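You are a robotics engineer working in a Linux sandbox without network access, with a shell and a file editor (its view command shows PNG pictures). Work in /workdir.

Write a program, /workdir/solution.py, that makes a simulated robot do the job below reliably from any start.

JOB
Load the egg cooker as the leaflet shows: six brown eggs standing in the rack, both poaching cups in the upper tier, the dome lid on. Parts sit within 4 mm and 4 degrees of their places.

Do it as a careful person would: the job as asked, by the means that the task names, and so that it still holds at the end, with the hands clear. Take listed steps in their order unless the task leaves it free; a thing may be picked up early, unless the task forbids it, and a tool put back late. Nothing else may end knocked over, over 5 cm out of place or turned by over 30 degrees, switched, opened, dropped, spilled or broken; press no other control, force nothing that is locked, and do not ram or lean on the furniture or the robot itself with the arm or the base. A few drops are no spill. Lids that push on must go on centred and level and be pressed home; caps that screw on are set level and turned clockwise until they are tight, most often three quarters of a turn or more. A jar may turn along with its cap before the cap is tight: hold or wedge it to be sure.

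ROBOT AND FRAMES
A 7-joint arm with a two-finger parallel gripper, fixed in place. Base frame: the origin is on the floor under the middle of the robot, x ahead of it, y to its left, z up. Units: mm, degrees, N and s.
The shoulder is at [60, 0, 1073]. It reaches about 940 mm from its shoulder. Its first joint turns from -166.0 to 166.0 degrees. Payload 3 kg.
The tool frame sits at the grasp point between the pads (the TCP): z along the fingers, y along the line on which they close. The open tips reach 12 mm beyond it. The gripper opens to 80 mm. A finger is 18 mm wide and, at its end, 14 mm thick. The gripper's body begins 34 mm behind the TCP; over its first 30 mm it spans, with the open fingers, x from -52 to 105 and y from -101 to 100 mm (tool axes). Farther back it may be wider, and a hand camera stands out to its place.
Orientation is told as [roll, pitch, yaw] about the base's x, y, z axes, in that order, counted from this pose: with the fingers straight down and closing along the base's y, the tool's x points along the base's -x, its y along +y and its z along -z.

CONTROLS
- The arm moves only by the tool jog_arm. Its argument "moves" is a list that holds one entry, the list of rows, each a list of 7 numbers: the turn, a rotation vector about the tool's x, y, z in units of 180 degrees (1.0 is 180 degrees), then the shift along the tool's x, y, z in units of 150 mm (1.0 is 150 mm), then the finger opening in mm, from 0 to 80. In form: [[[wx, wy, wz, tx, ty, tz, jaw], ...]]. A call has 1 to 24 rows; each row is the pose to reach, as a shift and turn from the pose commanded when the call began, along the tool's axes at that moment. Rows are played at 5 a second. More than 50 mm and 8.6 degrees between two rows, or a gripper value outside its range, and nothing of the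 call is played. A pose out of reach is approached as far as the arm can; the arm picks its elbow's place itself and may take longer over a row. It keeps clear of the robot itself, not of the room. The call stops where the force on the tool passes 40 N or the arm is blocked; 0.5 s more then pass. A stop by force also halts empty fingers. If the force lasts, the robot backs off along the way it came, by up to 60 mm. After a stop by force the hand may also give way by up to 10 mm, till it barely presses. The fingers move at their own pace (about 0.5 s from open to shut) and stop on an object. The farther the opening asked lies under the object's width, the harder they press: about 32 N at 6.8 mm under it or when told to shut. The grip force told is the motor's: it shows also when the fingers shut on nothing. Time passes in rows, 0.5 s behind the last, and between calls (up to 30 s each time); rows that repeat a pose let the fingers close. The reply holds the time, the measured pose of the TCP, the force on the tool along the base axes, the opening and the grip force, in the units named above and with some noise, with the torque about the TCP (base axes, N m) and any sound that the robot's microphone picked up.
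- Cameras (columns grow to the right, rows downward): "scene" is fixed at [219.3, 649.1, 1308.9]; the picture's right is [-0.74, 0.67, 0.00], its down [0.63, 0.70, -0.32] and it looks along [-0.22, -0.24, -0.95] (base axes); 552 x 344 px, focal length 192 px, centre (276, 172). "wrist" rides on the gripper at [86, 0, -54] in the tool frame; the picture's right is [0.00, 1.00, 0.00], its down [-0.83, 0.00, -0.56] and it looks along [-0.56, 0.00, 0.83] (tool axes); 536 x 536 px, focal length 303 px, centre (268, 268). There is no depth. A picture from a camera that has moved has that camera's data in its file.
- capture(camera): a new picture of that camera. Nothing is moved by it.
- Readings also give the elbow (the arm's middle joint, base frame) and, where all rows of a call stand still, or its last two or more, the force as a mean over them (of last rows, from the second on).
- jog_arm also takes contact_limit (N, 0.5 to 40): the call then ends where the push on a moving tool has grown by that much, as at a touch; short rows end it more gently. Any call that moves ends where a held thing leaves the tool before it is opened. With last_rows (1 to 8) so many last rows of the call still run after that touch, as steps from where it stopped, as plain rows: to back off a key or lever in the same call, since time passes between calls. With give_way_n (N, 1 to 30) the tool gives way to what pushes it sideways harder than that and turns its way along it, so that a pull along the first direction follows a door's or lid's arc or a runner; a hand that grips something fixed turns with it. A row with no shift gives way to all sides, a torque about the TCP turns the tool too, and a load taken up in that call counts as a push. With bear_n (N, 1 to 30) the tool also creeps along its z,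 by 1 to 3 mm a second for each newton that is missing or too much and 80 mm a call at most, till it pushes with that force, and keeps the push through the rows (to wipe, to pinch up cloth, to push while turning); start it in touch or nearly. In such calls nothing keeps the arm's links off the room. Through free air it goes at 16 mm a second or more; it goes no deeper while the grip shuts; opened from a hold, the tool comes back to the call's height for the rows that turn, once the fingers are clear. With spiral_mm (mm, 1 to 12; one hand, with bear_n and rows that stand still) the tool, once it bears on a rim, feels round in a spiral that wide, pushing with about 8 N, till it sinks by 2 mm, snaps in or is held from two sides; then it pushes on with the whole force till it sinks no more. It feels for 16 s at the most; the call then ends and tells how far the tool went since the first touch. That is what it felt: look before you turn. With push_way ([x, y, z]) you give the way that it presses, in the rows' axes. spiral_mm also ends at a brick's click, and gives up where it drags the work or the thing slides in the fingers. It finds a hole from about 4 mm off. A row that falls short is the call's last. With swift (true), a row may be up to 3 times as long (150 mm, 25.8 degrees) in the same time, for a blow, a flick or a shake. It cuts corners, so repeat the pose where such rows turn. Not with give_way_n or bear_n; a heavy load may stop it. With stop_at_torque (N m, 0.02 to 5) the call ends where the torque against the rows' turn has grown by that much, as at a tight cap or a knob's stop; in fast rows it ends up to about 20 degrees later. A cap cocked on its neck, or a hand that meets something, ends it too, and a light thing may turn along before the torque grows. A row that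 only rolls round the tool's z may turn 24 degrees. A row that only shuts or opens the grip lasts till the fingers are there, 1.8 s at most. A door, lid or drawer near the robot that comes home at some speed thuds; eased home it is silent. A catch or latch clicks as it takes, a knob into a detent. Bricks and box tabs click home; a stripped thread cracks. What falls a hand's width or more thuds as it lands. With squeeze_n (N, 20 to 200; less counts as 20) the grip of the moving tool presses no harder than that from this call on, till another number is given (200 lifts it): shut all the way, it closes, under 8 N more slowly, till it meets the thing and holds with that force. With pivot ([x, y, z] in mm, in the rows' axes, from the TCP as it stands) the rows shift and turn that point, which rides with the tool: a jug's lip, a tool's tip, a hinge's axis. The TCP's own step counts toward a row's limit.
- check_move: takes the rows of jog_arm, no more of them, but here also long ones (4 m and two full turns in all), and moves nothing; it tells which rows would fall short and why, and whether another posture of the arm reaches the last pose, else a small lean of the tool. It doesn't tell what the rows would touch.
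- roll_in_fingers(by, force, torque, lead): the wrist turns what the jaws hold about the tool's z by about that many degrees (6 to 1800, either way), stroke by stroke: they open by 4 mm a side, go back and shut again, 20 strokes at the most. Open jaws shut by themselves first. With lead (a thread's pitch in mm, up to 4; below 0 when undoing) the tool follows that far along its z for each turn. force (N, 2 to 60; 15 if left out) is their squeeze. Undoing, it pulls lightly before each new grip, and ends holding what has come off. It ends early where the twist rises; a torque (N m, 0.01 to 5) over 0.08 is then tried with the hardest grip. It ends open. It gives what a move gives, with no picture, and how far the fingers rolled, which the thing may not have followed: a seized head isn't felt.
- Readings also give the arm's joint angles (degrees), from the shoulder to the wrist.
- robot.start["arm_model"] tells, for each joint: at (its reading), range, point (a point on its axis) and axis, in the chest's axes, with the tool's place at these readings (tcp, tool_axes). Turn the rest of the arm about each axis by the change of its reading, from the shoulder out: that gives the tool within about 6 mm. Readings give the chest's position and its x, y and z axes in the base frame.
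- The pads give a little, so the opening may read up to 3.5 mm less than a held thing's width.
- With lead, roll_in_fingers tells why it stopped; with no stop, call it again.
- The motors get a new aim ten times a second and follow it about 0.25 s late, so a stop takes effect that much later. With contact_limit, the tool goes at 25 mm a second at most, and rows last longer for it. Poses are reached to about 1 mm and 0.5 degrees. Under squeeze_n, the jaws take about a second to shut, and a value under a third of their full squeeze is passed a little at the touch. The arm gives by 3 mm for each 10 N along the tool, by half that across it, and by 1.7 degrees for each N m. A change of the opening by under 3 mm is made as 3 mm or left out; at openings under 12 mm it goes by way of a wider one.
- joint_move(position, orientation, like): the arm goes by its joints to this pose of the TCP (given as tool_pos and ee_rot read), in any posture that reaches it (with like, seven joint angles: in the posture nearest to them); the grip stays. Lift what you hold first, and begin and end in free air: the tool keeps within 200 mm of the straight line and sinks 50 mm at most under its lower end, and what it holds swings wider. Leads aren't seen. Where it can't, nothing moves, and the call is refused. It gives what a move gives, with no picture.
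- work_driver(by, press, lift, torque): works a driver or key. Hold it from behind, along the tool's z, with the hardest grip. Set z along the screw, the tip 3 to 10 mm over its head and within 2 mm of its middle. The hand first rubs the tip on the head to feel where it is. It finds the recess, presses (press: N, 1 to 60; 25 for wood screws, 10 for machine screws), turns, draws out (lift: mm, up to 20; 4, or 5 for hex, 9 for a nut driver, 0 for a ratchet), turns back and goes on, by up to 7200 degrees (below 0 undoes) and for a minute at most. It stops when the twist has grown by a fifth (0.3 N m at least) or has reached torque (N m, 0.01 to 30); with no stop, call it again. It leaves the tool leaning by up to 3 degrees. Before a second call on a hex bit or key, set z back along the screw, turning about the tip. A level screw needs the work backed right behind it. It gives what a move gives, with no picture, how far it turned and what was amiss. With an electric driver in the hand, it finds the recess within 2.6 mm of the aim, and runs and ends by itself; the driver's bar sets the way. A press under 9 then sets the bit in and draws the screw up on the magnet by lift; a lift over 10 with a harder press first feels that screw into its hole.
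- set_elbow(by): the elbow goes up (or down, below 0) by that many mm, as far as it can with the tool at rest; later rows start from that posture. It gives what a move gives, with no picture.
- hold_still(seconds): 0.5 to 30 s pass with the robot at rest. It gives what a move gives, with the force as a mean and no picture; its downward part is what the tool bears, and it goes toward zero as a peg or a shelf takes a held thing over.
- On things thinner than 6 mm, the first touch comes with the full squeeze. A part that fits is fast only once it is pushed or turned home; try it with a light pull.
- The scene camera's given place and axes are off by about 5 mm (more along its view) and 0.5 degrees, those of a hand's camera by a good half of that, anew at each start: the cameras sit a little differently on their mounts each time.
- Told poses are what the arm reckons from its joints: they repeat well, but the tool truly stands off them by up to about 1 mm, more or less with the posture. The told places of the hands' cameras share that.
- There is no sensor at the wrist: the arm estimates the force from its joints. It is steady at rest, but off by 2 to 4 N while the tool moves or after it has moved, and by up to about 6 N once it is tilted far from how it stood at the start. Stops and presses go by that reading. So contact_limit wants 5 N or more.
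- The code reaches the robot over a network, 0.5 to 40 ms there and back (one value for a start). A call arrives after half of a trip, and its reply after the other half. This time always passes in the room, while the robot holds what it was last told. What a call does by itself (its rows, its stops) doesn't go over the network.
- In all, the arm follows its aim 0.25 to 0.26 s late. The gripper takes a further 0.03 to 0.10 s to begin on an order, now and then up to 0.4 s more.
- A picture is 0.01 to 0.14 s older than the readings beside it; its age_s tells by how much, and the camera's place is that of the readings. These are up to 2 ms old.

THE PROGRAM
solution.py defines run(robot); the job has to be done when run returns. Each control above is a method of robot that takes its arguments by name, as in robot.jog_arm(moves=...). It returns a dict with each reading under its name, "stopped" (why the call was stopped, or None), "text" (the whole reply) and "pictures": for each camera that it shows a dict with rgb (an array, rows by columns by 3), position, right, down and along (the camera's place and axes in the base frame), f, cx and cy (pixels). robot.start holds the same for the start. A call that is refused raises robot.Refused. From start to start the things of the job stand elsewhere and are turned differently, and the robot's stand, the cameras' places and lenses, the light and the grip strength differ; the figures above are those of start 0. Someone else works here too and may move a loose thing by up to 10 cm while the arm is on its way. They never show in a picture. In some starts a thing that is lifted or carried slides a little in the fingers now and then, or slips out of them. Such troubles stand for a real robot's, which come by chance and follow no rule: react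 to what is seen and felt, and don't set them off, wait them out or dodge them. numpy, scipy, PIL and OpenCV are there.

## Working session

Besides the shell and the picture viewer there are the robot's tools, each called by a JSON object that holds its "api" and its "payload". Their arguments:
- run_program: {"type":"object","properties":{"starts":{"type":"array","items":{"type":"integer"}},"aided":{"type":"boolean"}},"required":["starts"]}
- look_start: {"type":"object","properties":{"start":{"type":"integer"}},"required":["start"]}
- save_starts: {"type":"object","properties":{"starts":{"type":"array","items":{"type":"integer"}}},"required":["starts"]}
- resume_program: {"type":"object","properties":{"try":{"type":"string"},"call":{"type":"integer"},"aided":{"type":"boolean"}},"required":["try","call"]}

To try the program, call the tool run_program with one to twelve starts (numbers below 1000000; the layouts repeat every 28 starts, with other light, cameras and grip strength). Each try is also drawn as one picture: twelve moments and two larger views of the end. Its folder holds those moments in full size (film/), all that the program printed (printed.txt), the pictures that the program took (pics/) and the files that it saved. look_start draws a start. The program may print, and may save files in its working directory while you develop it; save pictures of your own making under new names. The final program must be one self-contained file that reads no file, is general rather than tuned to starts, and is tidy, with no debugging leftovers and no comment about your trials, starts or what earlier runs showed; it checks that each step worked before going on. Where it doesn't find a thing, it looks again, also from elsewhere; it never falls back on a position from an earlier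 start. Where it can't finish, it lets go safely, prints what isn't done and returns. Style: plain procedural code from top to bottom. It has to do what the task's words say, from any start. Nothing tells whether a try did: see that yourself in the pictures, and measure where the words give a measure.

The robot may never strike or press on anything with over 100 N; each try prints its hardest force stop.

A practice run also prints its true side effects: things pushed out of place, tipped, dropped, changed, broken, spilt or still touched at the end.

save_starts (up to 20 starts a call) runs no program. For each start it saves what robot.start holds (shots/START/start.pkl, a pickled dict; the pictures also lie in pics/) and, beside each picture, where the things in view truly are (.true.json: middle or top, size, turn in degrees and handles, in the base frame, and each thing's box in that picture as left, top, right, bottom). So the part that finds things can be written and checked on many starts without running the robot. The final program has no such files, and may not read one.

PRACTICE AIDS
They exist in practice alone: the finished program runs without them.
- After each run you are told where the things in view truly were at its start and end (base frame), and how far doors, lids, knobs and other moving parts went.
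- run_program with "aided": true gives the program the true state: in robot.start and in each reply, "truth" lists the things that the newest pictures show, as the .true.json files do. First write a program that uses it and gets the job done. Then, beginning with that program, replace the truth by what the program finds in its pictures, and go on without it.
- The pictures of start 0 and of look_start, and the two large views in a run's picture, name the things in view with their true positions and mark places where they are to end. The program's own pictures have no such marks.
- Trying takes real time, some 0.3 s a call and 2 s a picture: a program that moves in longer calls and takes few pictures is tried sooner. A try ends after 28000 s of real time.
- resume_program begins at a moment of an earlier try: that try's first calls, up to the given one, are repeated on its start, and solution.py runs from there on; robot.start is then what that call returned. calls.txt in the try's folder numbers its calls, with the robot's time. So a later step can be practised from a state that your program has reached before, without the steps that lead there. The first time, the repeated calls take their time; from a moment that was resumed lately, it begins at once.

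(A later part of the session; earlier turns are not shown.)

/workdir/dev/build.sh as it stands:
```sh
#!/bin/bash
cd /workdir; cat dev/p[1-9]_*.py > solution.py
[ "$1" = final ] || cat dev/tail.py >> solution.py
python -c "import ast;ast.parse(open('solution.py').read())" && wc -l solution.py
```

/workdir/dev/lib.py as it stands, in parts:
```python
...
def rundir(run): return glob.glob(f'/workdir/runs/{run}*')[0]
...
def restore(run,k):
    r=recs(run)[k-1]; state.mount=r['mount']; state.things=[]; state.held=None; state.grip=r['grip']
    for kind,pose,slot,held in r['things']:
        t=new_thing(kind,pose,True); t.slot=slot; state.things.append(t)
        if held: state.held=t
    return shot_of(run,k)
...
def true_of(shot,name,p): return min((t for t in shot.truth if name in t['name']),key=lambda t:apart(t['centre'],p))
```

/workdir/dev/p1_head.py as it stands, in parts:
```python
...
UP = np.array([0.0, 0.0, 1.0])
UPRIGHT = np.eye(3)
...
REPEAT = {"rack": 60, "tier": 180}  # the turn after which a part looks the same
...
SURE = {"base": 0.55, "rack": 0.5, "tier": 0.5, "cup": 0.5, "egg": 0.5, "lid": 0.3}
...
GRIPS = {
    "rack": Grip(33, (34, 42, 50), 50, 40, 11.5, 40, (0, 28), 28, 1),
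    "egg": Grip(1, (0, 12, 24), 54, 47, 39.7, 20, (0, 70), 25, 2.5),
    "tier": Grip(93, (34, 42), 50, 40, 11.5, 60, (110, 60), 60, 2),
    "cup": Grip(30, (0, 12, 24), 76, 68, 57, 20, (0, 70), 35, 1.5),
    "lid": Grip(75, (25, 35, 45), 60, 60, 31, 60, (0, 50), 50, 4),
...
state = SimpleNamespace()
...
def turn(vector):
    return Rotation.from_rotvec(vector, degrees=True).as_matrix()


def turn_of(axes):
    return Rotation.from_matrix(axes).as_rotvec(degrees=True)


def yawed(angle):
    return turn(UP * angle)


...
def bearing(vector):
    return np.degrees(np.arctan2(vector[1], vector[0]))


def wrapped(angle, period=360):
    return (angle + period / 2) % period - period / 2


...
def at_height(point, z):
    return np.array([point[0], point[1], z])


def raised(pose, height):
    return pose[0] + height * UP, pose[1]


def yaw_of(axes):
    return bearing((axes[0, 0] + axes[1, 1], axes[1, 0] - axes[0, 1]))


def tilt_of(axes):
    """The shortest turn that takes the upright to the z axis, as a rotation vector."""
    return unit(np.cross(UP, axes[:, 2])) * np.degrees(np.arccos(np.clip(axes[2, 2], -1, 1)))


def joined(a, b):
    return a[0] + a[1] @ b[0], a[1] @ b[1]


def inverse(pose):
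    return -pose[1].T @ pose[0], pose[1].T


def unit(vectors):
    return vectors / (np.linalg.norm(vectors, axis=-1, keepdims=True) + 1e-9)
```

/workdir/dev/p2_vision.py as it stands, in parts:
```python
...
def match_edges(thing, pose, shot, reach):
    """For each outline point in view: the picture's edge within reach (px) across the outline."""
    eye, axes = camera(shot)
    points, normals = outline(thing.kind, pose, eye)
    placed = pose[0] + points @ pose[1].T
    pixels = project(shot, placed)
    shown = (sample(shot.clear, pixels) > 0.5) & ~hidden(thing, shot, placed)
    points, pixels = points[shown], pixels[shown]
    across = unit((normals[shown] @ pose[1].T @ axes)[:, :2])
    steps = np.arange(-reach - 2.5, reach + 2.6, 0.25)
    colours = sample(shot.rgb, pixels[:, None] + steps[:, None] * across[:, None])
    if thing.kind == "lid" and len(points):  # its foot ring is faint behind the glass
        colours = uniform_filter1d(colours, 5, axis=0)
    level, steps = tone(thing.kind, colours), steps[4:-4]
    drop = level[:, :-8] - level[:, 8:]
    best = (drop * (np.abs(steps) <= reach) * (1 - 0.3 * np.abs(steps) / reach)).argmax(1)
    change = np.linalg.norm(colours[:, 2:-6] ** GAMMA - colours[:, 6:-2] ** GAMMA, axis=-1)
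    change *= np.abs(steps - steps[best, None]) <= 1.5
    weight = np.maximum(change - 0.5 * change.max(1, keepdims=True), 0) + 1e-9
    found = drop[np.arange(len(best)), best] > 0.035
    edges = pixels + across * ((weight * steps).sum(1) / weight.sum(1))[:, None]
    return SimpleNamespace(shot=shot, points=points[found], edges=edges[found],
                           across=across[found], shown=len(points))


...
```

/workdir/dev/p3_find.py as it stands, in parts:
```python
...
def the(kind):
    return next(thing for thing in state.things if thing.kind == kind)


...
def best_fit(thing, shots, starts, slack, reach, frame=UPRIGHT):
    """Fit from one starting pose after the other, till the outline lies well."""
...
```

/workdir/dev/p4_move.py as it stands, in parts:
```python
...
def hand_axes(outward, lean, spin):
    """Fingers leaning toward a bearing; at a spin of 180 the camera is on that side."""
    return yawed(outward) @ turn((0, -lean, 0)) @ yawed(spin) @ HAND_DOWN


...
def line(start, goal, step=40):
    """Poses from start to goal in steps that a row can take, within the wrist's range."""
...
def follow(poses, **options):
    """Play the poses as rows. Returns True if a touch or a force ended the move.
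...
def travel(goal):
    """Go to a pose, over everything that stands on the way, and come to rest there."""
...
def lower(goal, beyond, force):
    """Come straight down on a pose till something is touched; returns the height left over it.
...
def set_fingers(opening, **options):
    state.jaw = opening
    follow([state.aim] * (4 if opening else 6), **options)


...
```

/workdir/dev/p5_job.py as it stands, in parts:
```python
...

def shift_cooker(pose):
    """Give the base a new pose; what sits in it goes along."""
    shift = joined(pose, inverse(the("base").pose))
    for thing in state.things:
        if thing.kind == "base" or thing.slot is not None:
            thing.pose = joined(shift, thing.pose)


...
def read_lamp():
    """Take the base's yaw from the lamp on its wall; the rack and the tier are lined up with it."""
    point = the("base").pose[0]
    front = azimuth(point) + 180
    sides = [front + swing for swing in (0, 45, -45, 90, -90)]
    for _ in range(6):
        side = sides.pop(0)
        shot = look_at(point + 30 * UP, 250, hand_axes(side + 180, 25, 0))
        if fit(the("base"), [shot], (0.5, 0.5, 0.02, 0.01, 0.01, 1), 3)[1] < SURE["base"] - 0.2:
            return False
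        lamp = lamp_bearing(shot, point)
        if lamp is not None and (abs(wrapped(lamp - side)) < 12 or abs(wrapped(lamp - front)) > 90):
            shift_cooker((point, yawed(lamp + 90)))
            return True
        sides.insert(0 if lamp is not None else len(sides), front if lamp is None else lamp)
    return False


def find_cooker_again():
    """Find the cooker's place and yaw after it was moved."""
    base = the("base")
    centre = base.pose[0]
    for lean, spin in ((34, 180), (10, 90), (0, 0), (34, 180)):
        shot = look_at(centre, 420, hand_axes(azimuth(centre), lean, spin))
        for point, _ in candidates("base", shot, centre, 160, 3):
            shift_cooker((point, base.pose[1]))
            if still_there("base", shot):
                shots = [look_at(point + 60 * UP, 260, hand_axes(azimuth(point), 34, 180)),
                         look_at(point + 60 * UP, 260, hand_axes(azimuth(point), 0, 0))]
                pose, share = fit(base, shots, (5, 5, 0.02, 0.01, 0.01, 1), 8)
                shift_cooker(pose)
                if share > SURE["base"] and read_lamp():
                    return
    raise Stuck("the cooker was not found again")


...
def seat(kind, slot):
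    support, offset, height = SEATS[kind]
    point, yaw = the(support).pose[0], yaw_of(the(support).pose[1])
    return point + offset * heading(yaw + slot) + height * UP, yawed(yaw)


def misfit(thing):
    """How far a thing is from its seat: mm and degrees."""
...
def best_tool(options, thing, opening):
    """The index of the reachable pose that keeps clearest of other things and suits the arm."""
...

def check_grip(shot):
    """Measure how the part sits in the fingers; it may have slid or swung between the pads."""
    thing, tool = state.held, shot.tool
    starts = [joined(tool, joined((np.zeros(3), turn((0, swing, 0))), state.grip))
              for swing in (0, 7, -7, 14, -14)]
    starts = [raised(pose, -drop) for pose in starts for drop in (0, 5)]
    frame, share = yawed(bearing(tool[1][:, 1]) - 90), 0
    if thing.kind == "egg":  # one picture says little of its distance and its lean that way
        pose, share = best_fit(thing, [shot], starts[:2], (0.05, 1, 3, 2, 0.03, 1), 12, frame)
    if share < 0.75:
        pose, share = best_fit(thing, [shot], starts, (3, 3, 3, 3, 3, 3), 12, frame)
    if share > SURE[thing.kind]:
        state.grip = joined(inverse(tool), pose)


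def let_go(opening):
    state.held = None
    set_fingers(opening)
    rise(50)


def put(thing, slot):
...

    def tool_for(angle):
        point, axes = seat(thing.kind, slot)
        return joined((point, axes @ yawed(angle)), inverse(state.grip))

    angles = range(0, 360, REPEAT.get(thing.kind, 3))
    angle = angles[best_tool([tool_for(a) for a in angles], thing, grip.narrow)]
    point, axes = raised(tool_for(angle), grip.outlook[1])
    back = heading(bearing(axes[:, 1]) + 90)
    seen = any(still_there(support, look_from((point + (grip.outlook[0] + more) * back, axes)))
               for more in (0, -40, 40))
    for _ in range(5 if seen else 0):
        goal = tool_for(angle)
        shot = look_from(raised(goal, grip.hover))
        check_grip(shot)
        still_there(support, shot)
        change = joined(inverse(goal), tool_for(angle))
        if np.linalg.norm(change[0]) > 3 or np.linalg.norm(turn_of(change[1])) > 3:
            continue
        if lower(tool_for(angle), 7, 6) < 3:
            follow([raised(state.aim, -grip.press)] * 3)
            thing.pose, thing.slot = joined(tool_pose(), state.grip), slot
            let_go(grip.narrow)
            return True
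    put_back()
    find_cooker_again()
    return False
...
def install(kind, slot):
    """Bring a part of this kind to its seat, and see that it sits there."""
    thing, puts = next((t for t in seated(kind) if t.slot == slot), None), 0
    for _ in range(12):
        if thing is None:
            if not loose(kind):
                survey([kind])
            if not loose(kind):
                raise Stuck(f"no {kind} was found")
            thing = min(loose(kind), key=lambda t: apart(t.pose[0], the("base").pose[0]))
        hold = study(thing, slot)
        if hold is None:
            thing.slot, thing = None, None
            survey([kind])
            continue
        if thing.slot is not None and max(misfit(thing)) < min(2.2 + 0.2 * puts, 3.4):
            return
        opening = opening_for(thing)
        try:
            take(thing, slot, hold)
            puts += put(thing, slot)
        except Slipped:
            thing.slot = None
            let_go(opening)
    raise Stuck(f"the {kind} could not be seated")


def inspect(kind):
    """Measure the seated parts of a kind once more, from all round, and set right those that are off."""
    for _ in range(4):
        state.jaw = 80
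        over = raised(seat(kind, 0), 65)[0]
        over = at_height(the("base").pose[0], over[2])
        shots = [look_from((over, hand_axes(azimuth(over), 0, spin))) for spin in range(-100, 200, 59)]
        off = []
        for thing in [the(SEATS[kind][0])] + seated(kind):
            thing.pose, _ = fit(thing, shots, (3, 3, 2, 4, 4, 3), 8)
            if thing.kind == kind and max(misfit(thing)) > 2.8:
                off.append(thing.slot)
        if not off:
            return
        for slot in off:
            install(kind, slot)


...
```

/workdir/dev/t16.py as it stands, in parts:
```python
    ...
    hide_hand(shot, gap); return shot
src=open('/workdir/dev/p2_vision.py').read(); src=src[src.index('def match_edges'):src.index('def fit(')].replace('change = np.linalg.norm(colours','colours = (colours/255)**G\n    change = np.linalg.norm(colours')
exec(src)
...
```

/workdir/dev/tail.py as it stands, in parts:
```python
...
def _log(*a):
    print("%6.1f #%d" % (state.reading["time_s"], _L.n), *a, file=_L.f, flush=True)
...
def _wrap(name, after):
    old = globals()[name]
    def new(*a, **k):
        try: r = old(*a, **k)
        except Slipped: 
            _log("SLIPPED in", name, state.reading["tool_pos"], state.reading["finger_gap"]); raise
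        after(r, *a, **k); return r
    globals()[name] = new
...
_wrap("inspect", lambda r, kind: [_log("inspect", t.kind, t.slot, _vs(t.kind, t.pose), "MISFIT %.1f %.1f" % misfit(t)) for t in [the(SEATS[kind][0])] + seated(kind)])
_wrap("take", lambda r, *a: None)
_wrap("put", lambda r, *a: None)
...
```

View /workdir/dev/m.png

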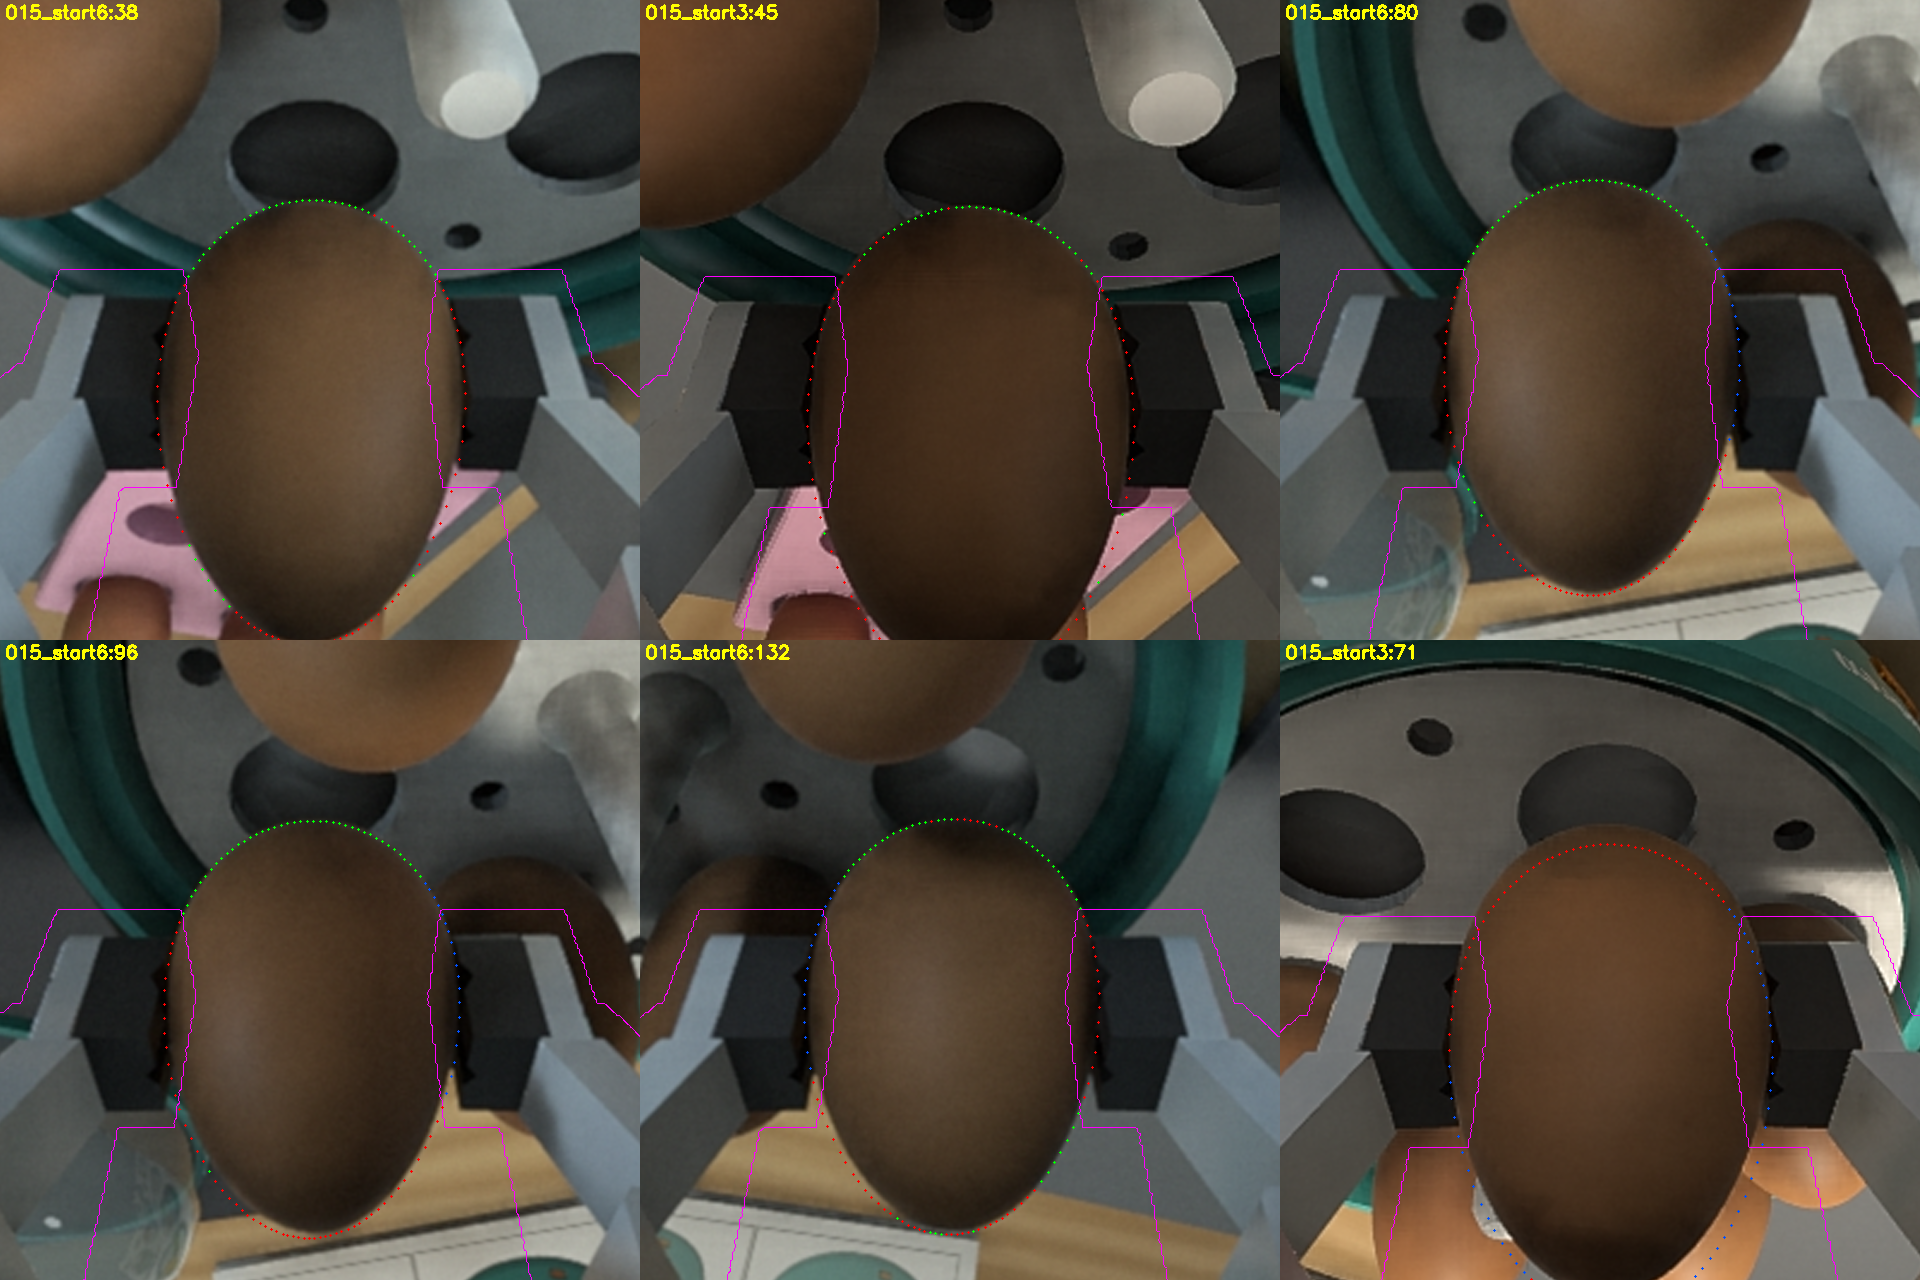

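```bash
cd /workdir; python - <<'E'
p='/workdir/dev/p2_vision.py'; s=open(p).read()
s=s.replace("""    drop = level[:, :-8] - level[:, 8:]
""","""    drop = level[:, :-8] - level[:, 8:]
    if thing is state.held and thing.kind == "egg":  # it may lie against anything, wood too
        drop = 0.3 * np.linalg.norm(np.log((colours[:, :-8] + 15) / (colours[:, 8:] + 15)), axis=-1)
""")
open(p,'w').write(s)
E
cat > dev/e1.py <<'E'
exec(open('/workdir/dev/lib.py').read())
rows=[]
for run in ['015_start3','015_start4','015_start5','015_start6']:
    L=open(rundir(run)+'/log.txt').read().split('\n'); prev=''
    for l in L:
        if 'grip egg' in l and 'grip egg' not in prev:
            k=int(re.search(r'#(\d+)',l).group(1)); s=restore(run,k); t=state.held
            p0=joined(s.tool,state.grip); tr=true_of(s,'brown',p0[0]); frame=yawed(bearing(s.tool[1][:,1])-90)
            out='%s:%3d tt %d |'%(run[-1],k,tr['tilt']); row=[]
            for sl,reach in ((None,0),((.02,.02,.02,.02,.02,1),3),((0.05,0.5,3,1,0.03,1),12),((1,0.5,2,1,0.5,1),12),((2,0.5,3,2,2,1),12)):
                p,sh=(p0,0) if sl is None else best_fit(t,[s],[p0,raised(p0,-5)],sl,reach,frame)
                e=frame.T@(p[0]-tr['centre']); tl=frame.T@tilt_of(p[1])
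                if reach==3: out+=' sh %.2f |'%sh; continue
                out+=' %4.1f %4.1f %4.1f t %4.1f %4.1f %.2f |'%(*e,*tl[:2],sh); row.append([*e,*tl[:2],np.linalg.norm(tl)-tr['tilt']])
            print(out); rows.append(row)
        if 'support' not in l: prev=l
print(np.mean(rows,0).round(2)); print(np.std(rows,0).round(2))
E
export OMP_NUM_THREADS=1 OPENBLAS_NUM_THREADS=1; python dev/e1.py
```

```text
3: 20 tt 2 | -0.5  1.0  0.0 t -0.1 -0.1 0.00 | sh 0.32 | -0.5  0.8 -0.4 t -0.5 -0.1 0.83 | -0.4  0.8 -0.5 t -0.5  0.1 0.83 |  0.1  0.8 -0.8 t -0.5  1.9 0.97 |
3: 29 tt 1 |  0.2  0.3 -0.5 t -0.0  0.3 0.00 | sh 0.42 |  0.2  0.4 -0.9 t  0.2  0.3 0.88 |  0.6  0.4 -1.1 t  0.2  0.4 0.88 |  0.9  0.4 -1.3 t  0.3  1.7 0.92 |
3: 38 tt 1 | -0.1  0.4 -0.2 t -0.2 -0.0 0.00 | sh 0.75 | -0.1  0.2 -0.4 t -0.7 -0.0 0.92 |  0.1  0.2 -0.5 t -0.7  0.1 0.92 |  0.6  0.2 -0.8 t -0.9  2.2 1.00 |
3: 45 tt 1 |  0.1  0.2 -0.0 t -0.2 -0.1 0.00 | sh 0.34 |  0.1 -0.1 -0.5 t -1.0 -0.1 0.94 |  0.5 -0.1 -0.6 t -1.0  0.0 0.94 |  1.0 -0.1 -0.9 t -1.3  1.8 0.97 |
3: 53 tt 0 |  1.1  0.0 -1.2 t  0.2  0.1 0.00 | sh 0.84 |  1.1 -0.1 -1.4 t -0.4  0.1 0.98 |  1.0 -0.1 -1.3 t -0.4  0.3 0.99 |  1.5 -0.1 -1.8 t -0.6  2.0 0.99 |
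3: 62 tt 1 | -0.6  0.0  0.0 t -0.1 -0.2 0.00 | sh 0.61 | -0.6  0.1 -0.3 t -0.4 -0.2 0.97 | -0.0  0.1 -0.5 t -0.5 -0.3 0.97 |  0.1  0.1 -0.6 t -0.6 -0.1 0.97 |
3: 71 tt 3 |  3.1 -0.2  0.2 t  0.1 -0.0 0.00 | sh 0.71 |  3.1 -0.3 -4.3 t  0.0 -0.0 0.80 |  0.3 -0.4 -0.8 t  0.4  0.2 0.98 |  0.4 -0.4 -0.9 t  0.4  1.4 0.97 |
3: 80 tt 1 |  0.6 -0.6  0.4 t  0.0 -0.1 0.00 | sh 0.66 |  0.6 -0.7 -0.2 t -0.9 -0.1 0.97 |  0.7 -0.7 -0.2 t -0.8 -0.1 0.97 |  0.7 -0.6 -0.3 t -1.4  0.2 0.97 |
3: 89 tt 3 |  0.5  0.5 -0.7 t  0.0 -0.0 0.00 | sh 0.79 |  0.5  0.7 -0.5 t -0.2 -0.0 0.85 |  0.4  0.7 -0.5 t -0.1  0.2 0.83 |  0.9  0.7 -0.8 t -0.2  2.2 0.86 |
4: 23 tt 1 | -0.5  0.3  0.1 t  0.2 -0.0 0.00 | sh 0.49 | -0.5  0.3 -0.3 t -0.5 -0.0 0.88 | -0.1  0.2 -0.5 t -0.5  0.1 0.92 |  0.5  0.2 -0.8 t -0.7  2.2 0.98 |
4: 32 tt 1 | -0.2  0.1 -0.8 t -0.2  0.2 0.00 | sh 0.65 | -0.2  0.3 -0.9 t -0.9  0.2 0.93 |  0.5  0.3 -1.2 t -0.5  0.3 0.92 |  0.9  0.3 -1.4 t -0.6  1.4 0.99 |
4: 41 tt 1 | -0.3  0.2  0.1 t  0.2 -0.2 0.00 | sh 0.45 | -0.3  0.1 -0.3 t -0.3 -0.2 0.91 | -0.1  0.1 -0.4 t -0.3 -0.0 0.90 |  0.5  0.1 -0.8 t -0.3  2.1 0.96 |
4: 53 tt 1 | -0.6  0.3 -0.0 t  0.0 -0.2 0.00 | sh 0.60 | -0.6  0.4 -0.5 t -0.9 -0.2 0.94 |  0.4  0.4 -0.9 t -0.8 -0.1 0.98 |  1.0  0.4 -1.3 t -0.9  1.8 0.98 |
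4: 60 tt 1 | -0.5  0.1 -0.3 t  0.1 -0.0 0.00 | sh 0.53 | -0.5  0.2 -0.6 t -1.1 -0.0 0.91 |  0.1  0.1 -0.9 t -1.0  0.1 0.94 |  0.7  0.1 -1.3 t -1.1  2.2 0.99 |
4: 69 tt 1 | -0.6 -0.6 -0.5 t  0.1 -0.1 0.00 | sh 0.59 | -0.6 -0.5 -0.6 t -0.2 -0.1 0.64 |  0.5 -0.4 -1.0 t  0.2 -0.2 0.98 |  0.6 -0.4 -1.1 t  0.2 -0.2 0.98 |
4: 78 tt 1 | -0.8 -0.5  0.1 t -0.2 -0.0 0.00 | sh 0.68 | -0.8 -0.6 -0.3 t  0.2 -0.0 0.98 | -0.5 -0.6 -0.4 t  0.2 -0.0 0.97 | -0.4 -0.6 -0.4 t  0.2 -0.1 0.95 |
4: 87 tt 4 | -0.2 -0.2 -1.0 t -0.2  0.0 0.00 | sh 0.81 | -0.2 -0.0 -1.0 t -0.4  0.0 0.91 | -0.3 -0.0 -1.0 t -0.5  0.1 0.92 |  0.1 -0.1 -1.2 t -0.2  1.3 0.90 |
4: 94 tt 1 |  0.9  0.8 -0.8 t -0.4  0.2 0.00 | sh 0.57 |  0.9  0.9 -1.1 t -0.5  0.2 0.88 |  1.1  0.9 -1.2 t -0.5  0.2 0.88 |  1.3  0.9 -1.4 t -0.5  0.9 0.90 |
5: 20 tt 1 |  0.9  0.3 -0.1 t -0.1  0.2 0.00 | sh 0.74 |  0.9  0.0 -0.3 t -0.7  0.2 1.00 |  1.2  0.0 -0.5 t -0.7  0.2 0.98 |  1.6 -0.0 -0.7 t -0.8  1.5 0.96 |
5: 29 tt 0 | -0.3 -0.3  0.8 t  0.0 -0.3 0.00 | sh 0.57 | -0.3 -0.3  0.4 t  0.1 -0.3 0.89 |  0.4 -0.3  0.1 t  0.2 -0.2 0.89 |  0.8 -0.4 -0.1 t  0.3  1.2 0.93 |
5: 38 tt 1 | -0.0  0.1  0.4 t  0.0  0.1 0.00 | sh 0.66 | -0.0 -0.2  0.2 t -0.8  0.1 0.94 |  0.6 -0.3 -0.1 t -0.8  0.2 0.93 |  1.2 -0.3 -0.4 t -0.8  2.3 0.98 |
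5: 47 tt 1 |  0.7 -0.0  0.1 t  0.1  0.0 0.00 | sh 0.95 |  0.8 -0.0  0.2 t -0.1  0.0 0.97 |  1.3 -0.0 -0.1 t -0.2  0.0 1.00 |  1.3 -0.0 -0.1 t -0.2  0.1 1.00 |
5: 58 tt 1 | -0.3 -0.2  0.8 t -0.0  0.0 0.00 | sh 0.72 | -0.3 -0.3  0.6 t -0.7  0.0 0.95 |  0.2 -0.3  0.4 t -0.7  0.0 0.95 |  0.3 -0.3  0.3 t -1.1  0.3 0.95 |
5: 65 tt 1 |  0.6  0.3  0.7 t -0.0 -0.3 0.00 | sh 0.60 |  0.6  0.2  0.2 t -0.7 -0.3 1.00 |  0.7  0.2  0.2 t -0.6 -0.2 1.00 |  0.7  0.2  0.2 t -0.9 -0.0 1.00 |
5: 74 tt 1 | -0.1 -0.3  0.5 t  0.0 -0.0 0.00 | sh 0.90 | -0.1 -0.2  0.5 t  0.2 -0.0 0.92 |  0.7 -0.3  0.1 t  0.4 -0.0 0.95 |  1.0 -0.3 -0.1 t  0.6  0.8 0.94 |
6: 20 tt 1 |  0.5  0.2  0.3 t  0.1 -0.0 0.00 | sh 0.48 |  0.6  0.0 -0.0 t  0.1 -0.0 0.86 |  0.9  0.0 -0.2 t  0.1  0.1 0.86 |  1.4  0.0 -0.5 t  0.1  1.7 0.95 |
6: 29 tt 2 | -0.4 -0.1  0.4 t -0.2 -0.2 0.00 | sh 0.75 | -0.4  0.1  0.3 t -1.1 -0.2 0.93 | -0.2  0.0  0.1 t -1.1  0.0 0.93 |  0.2  0.0 -0.1 t -1.2  1.4 1.00 |
6: 38 tt 1 | -0.3 -0.1  0.2 t  0.2  0.2 0.00 | sh 0.89 | -0.3 -0.2  0.2 t -0.4  0.2 0.91 | -0.1 -0.2  0.0 t -0.5  0.3 0.91 |  0.4 -0.3 -0.2 t -0.4  2.1 0.97 |
6: 46 tt 1 | -0.1  0.5  0.5 t  0.1 -0.0 0.00 | sh 0.55 | -0.1  0.4  0.2 t -0.6 -0.0 0.99 |  0.3  0.4 -0.2 t -0.6  0.2 0.99 |  1.0  0.3 -0.9 t -0.7  2.2 1.00 |
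6: 55 tt 2 |  0.1 -0.1  0.2 t  0.0 -0.1 0.00 | sh 0.90 |  0.1 -0.1  0.3 t -0.7 -0.1 0.97 |  0.4 -0.1  0.2 t -0.7 -0.1 0.97 |  0.5 -0.1  0.1 t -0.9  0.1 0.97 |
6: 64 tt 1 | -0.3 -0.5  0.2 t  0.2 -0.1 0.00 | sh 0.86 | -0.3 -0.8  0.1 t -0.0 -0.1 0.98 |  0.0 -0.8 -0.1 t -0.0 -0.1 1.00 |  0.1 -0.7 -0.1 t -0.5  0.3 0.95 |
6: 73 tt 2 | -0.1  0.6 -0.2 t  0.0  0.0 0.00 | sh 0.84 | -0.1  0.7 -0.0 t -0.3  0.0 0.87 | -0.2  0.7  0.0 t -0.3  0.2 0.91 |  0.3  0.7 -0.3 t -0.3  2.4 0.93 |
6: 80 tt 1 |  0.0 -0.8  0.3 t  0.0  0.1 0.00 | sh 0.80 |  0.0 -0.7  0.0 t -0.4  0.1 0.93 |  0.2 -0.7 -0.0 t -0.5  0.2 0.93 |  0.6 -0.7 -0.3 t -0.7  1.4 0.91 |
6: 89 tt 1 |  0.1  0.2  0.5 t  0.1  0.0 0.00 | sh 0.68 |  0.1  0.6 -0.1 t -0.7  0.0 0.99 |  0.2  0.7 -0.1 t -0.7  0.1 0.99 |  0.5  0.6 -0.3 t -0.8  1.2 0.99 |
6: 96 tt 1 |  0.0 -0.6  0.1 t  0.0  0.0 0.00 | sh 0.64 |  0.0 -0.3 -0.4 t -0.4  0.0 0.90 |  0.3 -0.4 -0.6 t -0.6  0.1 0.90 |  0.9 -0.4 -0.9 t -1.1  1.5 0.91 |
6:104 tt 1 | -0.0 -0.1  0.1 t -0.2 -0.2 0.00 | sh 0.30 | -0.0  0.1 -1.1 t -0.4 -0.2 0.92 |  0.1  0.1 -1.1 t -0.4 -0.1 0.95 |  0.3  0.1 -1.4 t -0.4  0.6 0.96 |
6:114 tt 1 | -0.7  0.1  0.0 t  0.1  0.2 0.00 | sh 0.81 | -0.7  0.3 -0.2 t  0.2  0.2 0.81 | -0.5  0.3 -0.3 t  0.2  0.3 0.80 | -0.2  0.3 -0.5 t  0.2  1.4 0.80 |
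6:132 tt 2 | -0.5 -0.3  0.4 t -0.2 -0.1 0.00 | sh 0.63 | -0.5 -0.2  0.2 t -0.8 -0.1 0.77 |  0.2 -0.1 -0.2 t -1.2 -0.0 0.88 |  0.4 -0.1 -0.3 t -1.4  0.4 0.87 |
6:140 tt 1 |  0.5 -0.4  0.2 t  0.0  0.1 0.00 | sh 0.60 |  0.5 -0.3 -0.1 t -0.4  0.1 0.92 |  1.0 -0.3 -0.4 t -0.6  0.2 0.92 |  1.3 -0.3 -0.6 t -0.7  0.6 0.92 |
6:148 tt 1 |  0.4 -0.2 -0.9 t  0.0  0.1 0.00 | sh 0.53 |  0.4  0.1 -0.5 t -0.5  0.1 0.88 |  0.7  0.1 -0.7 t -0.5  0.1 0.89 |  0.8  0.0 -0.7 t -0.7  0.4 0.90 |
6:156 tt 1 |  0.2 -0.9  0.3 t  0.0  0.2 0.00 | sh 0.55 |  0.2 -0.8 -0.1 t -0.2  0.2 0.89 |  0.7 -0.8 -0.3 t -0.2  0.2 0.91 |  0.9 -0.8 -0.4 t -0.2  0.7 0.91 |
[[ 0.06 -0.01  0.01 -0.   -0.01 -1.08]
 [ 0.06  0.01 -0.33 -0.44 -0.01 -0.73]
 [ 0.33 -0.   -0.43 -0.41  0.08 -0.7 ]
 [ 0.67 -0.02 -0.64 -0.52  1.2   0.24]]
[[0.68 0.42 0.48 0.14 0.13 0.75]
 [0.68 0.41 0.78 0.36 0.13 0.8 ]
 [0.45 0.41 0.44 0.4  0.16 0.76]
 [0.46 0.41 0.49 0.5  0.81 0.94]]
```

```bash
cd /workdir; python - <<'E'
p='/workdir/dev/p5_job.py'; s=open(p).read()
def rep(a,b):
    global s
    assert s.count(a)==1,(s.count(a),a)
    s=s.replace(a,b)
rep('''def shift_cooker(pose):
    """Give the base a new pose; what sits in it goes along."""
    shift = joined(pose, inverse(the("base").pose))
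    for thing in state.things:
''','''def shift_cooker(point, yaw):
    """Give the base a new place and yaw; what sits in it goes along."""
    old_point, old_axes = the("base").pose
    shift = joined((point, yawed(yaw - yaw_of(old_axes))), (-old_point, UPRIGHT))
    for thing in state.things:
''')
rep("shift_cooker((point, yawed(lamp + 90)))","shift_cooker(point, lamp + 90)")
rep("shift_cooker((point, base.pose[1]))","shift_cooker(point, yaw_of(base.pose[1]))")
rep("shift_cooker(pose)\n","shift_cooker(pose[0], yaw_of(pose[1]))\n")
rep("bearing(axes[:, 1]) + 90","bearing(axes[:, 1]) - 90")
a=s.index("def check_grip"); b=s.index("def let_go")
s=s[:a]+'''def check_grip(shot):
    """Measure how the part sits in the fingers; it may have slid or swung between the pads.

    One picture tells less than the views before the grip did, so small changes are passed over.
    """
    thing, tool = state.held, shot.tool
    swings, slack = (0, 7, -7, 14, -14), (3, 3, 3, 3, 3, 3)
    if thing.kind == "egg":  # its outline hardly changes with a swing
        swings, slack = (0,), (1.2, 0.5, 2, 1, 0.5, 1)
    starts = [joined(tool, joined((np.zeros(3), turn((0, swing, 0))), state.grip)) for swing in swings]
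    starts = [raised(pose, -drop) for pose in starts for drop in (0, 5)]
    pose, share = best_fit(thing, [shot], starts, slack, 12, yawed(bearing(tool[1][:, 1]) - 90))
    if share > SURE[thing.kind] and (thing.kind in REPEAT or difference(pose, starts[0]) > 1.8):
        state.grip = joined(inverse(tool), pose)


'''+s[b:]
rep('''        change = joined(inverse(goal), tool_for(angle))
        if np.linalg.norm(change[0]) > 3 or np.linalg.norm(turn_of(change[1])) > 3:
''','''        if difference(goal, tool_for(angle)) > 3:
''')
rep('''def inspect(kind):''','''def centre_rack():
    """Slide the loaded rack back to its place by its post."""
    rack, state.jaw = the("rack"), 22
    options = [(rack.pose[0] + 42 * UP, hand_axes(outward, 0, 180)) for outward in range(0, 360, 10)]
    grasp = options[best_tool(options, rack, state.jaw)]
    travel(raised(grasp, 50))
    if lower(grasp, 0, 8) < 3:
        set_fingers(0, squeeze_n=GRIPS["rack"].squeeze)
        point, axes = seat("rack", 0)
        spin = yawed(wrapped(yaw_of(axes) - yaw_of(rack.pose[1]), REPEAT["rack"]))
        goal = at_height(point, grasp[0][2] + 1), spin @ grasp[1]
        follow(line(state.aim, goal, 1) + [goal, goal])
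    let_go(22)


def inspect(kind):''')
rep('''        if not off:
            return
        for slot in off:
            install(kind, slot)
''','''        if kind == "egg" and max(misfit(the("rack"))) > 2:
            centre_rack()
        elif not off:
            return
        for slot in off:
            install(kind, slot)
''')
rep("min(2.2 + 0.2 * puts, 3.4)","min(2.4 + 0.2 * puts, 3.4)")
open(p,'w').write(s)
p='/workdir/dev/p1_head.py'; s=open(p).read()
rep('''def unit(vectors):''','''def difference(a, b):
    """How unlike two poses are: in mm or in degrees, whichever is more."""
    return max(np.linalg.norm(a[0] - b[0]), np.linalg.norm(turn_of(a[1].T @ b[1])))


def unit(vectors):''')
rep("(110, 60), 60, 2","(125, 60), 60, 2")
open(p,'w').write(s)
p='/workdir/dev/tail.py'; s=open(p).read()
rep('''_wrap("take",''','''_wrap("centre_rack", lambda r: _log("CENTRE RACK"))
_wrap("take",''')
open(p,'w').write(s)
E
dev/build.sh
```

```text
1100 solution.py
```

{"api": "run_program", "payload": {"starts": [7,8], "aided": true}}

```text
start 7: the program ran to its end; ended at 738 s after 396 calls; force stops 0; side effects: none; picture: runs/016_start7/film.png
truly, at the start (base frame, mm): egg cooker base middle [361.0, 585.0, 770.0], turned -34.0 degrees; egg rack middle [260.0, 859.0, 773.0], turned -31.0 degrees; brown egg middle [65.0, 739.0, 783.0], turned -43.0 degrees; brown egg middle [111.0, 697.0, 783.0], turned -43.0 degrees; brown egg middle [156.0, 655.0, 783.0], turned -43.0 degrees; brown egg middle [107.0, 785.0, 783.0], turned -43.0 degrees; brown egg middle [153.0, 743.0, 783.0], turned -43.0 degrees; brown egg middle [198.0, 701.0, 783.0], turned -43.0 degrees; upper tier middle [516.0, 349.0, 801.0], turned -23.0 degrees; poaching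 cup middle [616.0, 222.0, 762.0], turned -43.0 degrees; poaching cup middle [685.0, 295.0, 762.0], turned -43.0 degrees; dome lid middle [658.0, 501.0, 789.0], turned -43.0 degrees; pink egg holder middle [132.0, 720.0, 756.0], turned -43.0 degrees; black cutting board middle [628.0, 389.0, 744.0], turned -43.0 degrees
truly, at the end (base frame, mm): egg cooker base middle [361.0, 585.0, 770.0], turned -34.0 degrees; egg rack middle [362.0, 586.0, 809.0], turned -34.0 degrees; upper tier middle [361.0, 585.0, 845.0], turned -34.0 degrees; poaching cup middle [399.0, 560.0, 860.0], turned 37.0 degrees; poaching cup middle [325.0, 611.0, 860.0], turned 23.0 degrees; dome lid middle [362.0, 587.0, 903.0], turned -20.0 degrees; pink egg holder middle [133.0, 722.0, 756.0], turned -42.0 degrees; grey cutting board middle [199.0, 793.0, 744.0], turned -43.0 degrees; egg cooker leaflet middle [547.0, 920.0, 873.0], turned -51.0 degrees
The egg cooker is loaded.

start 8: the program ran to its end; ended at 770 s after 411 calls; force stops 0; side effects: none; picture: runs/016_start8/film.png
truly, at the start (base frame, mm): egg cooker base middle [357.0, 601.0, 770.0], turned -44.0 degrees; egg rack middle [260.0, 864.0, 773.0], turned -27.0 degrees; brown egg middle [72.0, 733.0, 783.0], turned -40.0 degrees; brown egg middle [120.0, 693.0, 783.0], turned -40.0 degrees; brown egg middle [168.0, 654.0, 783.0], turned -40.0 degrees; brown egg middle [111.0, 780.0, 783.0], turned -40.0 degrees; brown egg middle [159.0, 741.0, 783.0], turned -40.0 degrees; brown egg middle [207.0, 702.0, 783.0], turned -40.0 degrees; upper tier middle [475.0, 376.0, 801.0], turned -24.0 degrees; poaching cup middle [572.0, 247.0, 762.0], turned -44.0 degrees; poaching cup middle [642.0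, 319.0, 762.0], turned -44.0 degrees; dome lid middle [620.0, 526.0, 789.0], turned -44.0 degrees
truly, at the end (base frame, mm): egg cooker base middle [357.0, 601.0, 770.0], turned -44.0 degrees; egg rack middle [358.0, 602.0, 809.0], turned -44.0 degrees; upper tier middle [356.0, 602.0, 845.0], turned -44.0 degrees; poaching cup middle [388.0, 572.0, 860.0], turned 20.0 degrees; poaching cup middle [325.0, 633.0, 860.0], turned 10.0 degrees; dome lid middle [357.0, 603.0, 903.0], turned -19.0 degrees; pink egg holder middle [140.0, 718.0, 756.0], turned -39.0 degrees; grey cutting board middle [203.0, 794.0, 744.0], turned -39.0 degrees; black cutting board middle [587.0, 413.0, 744.0], turned -44.0 degrees
The egg cooker is loaded.
```

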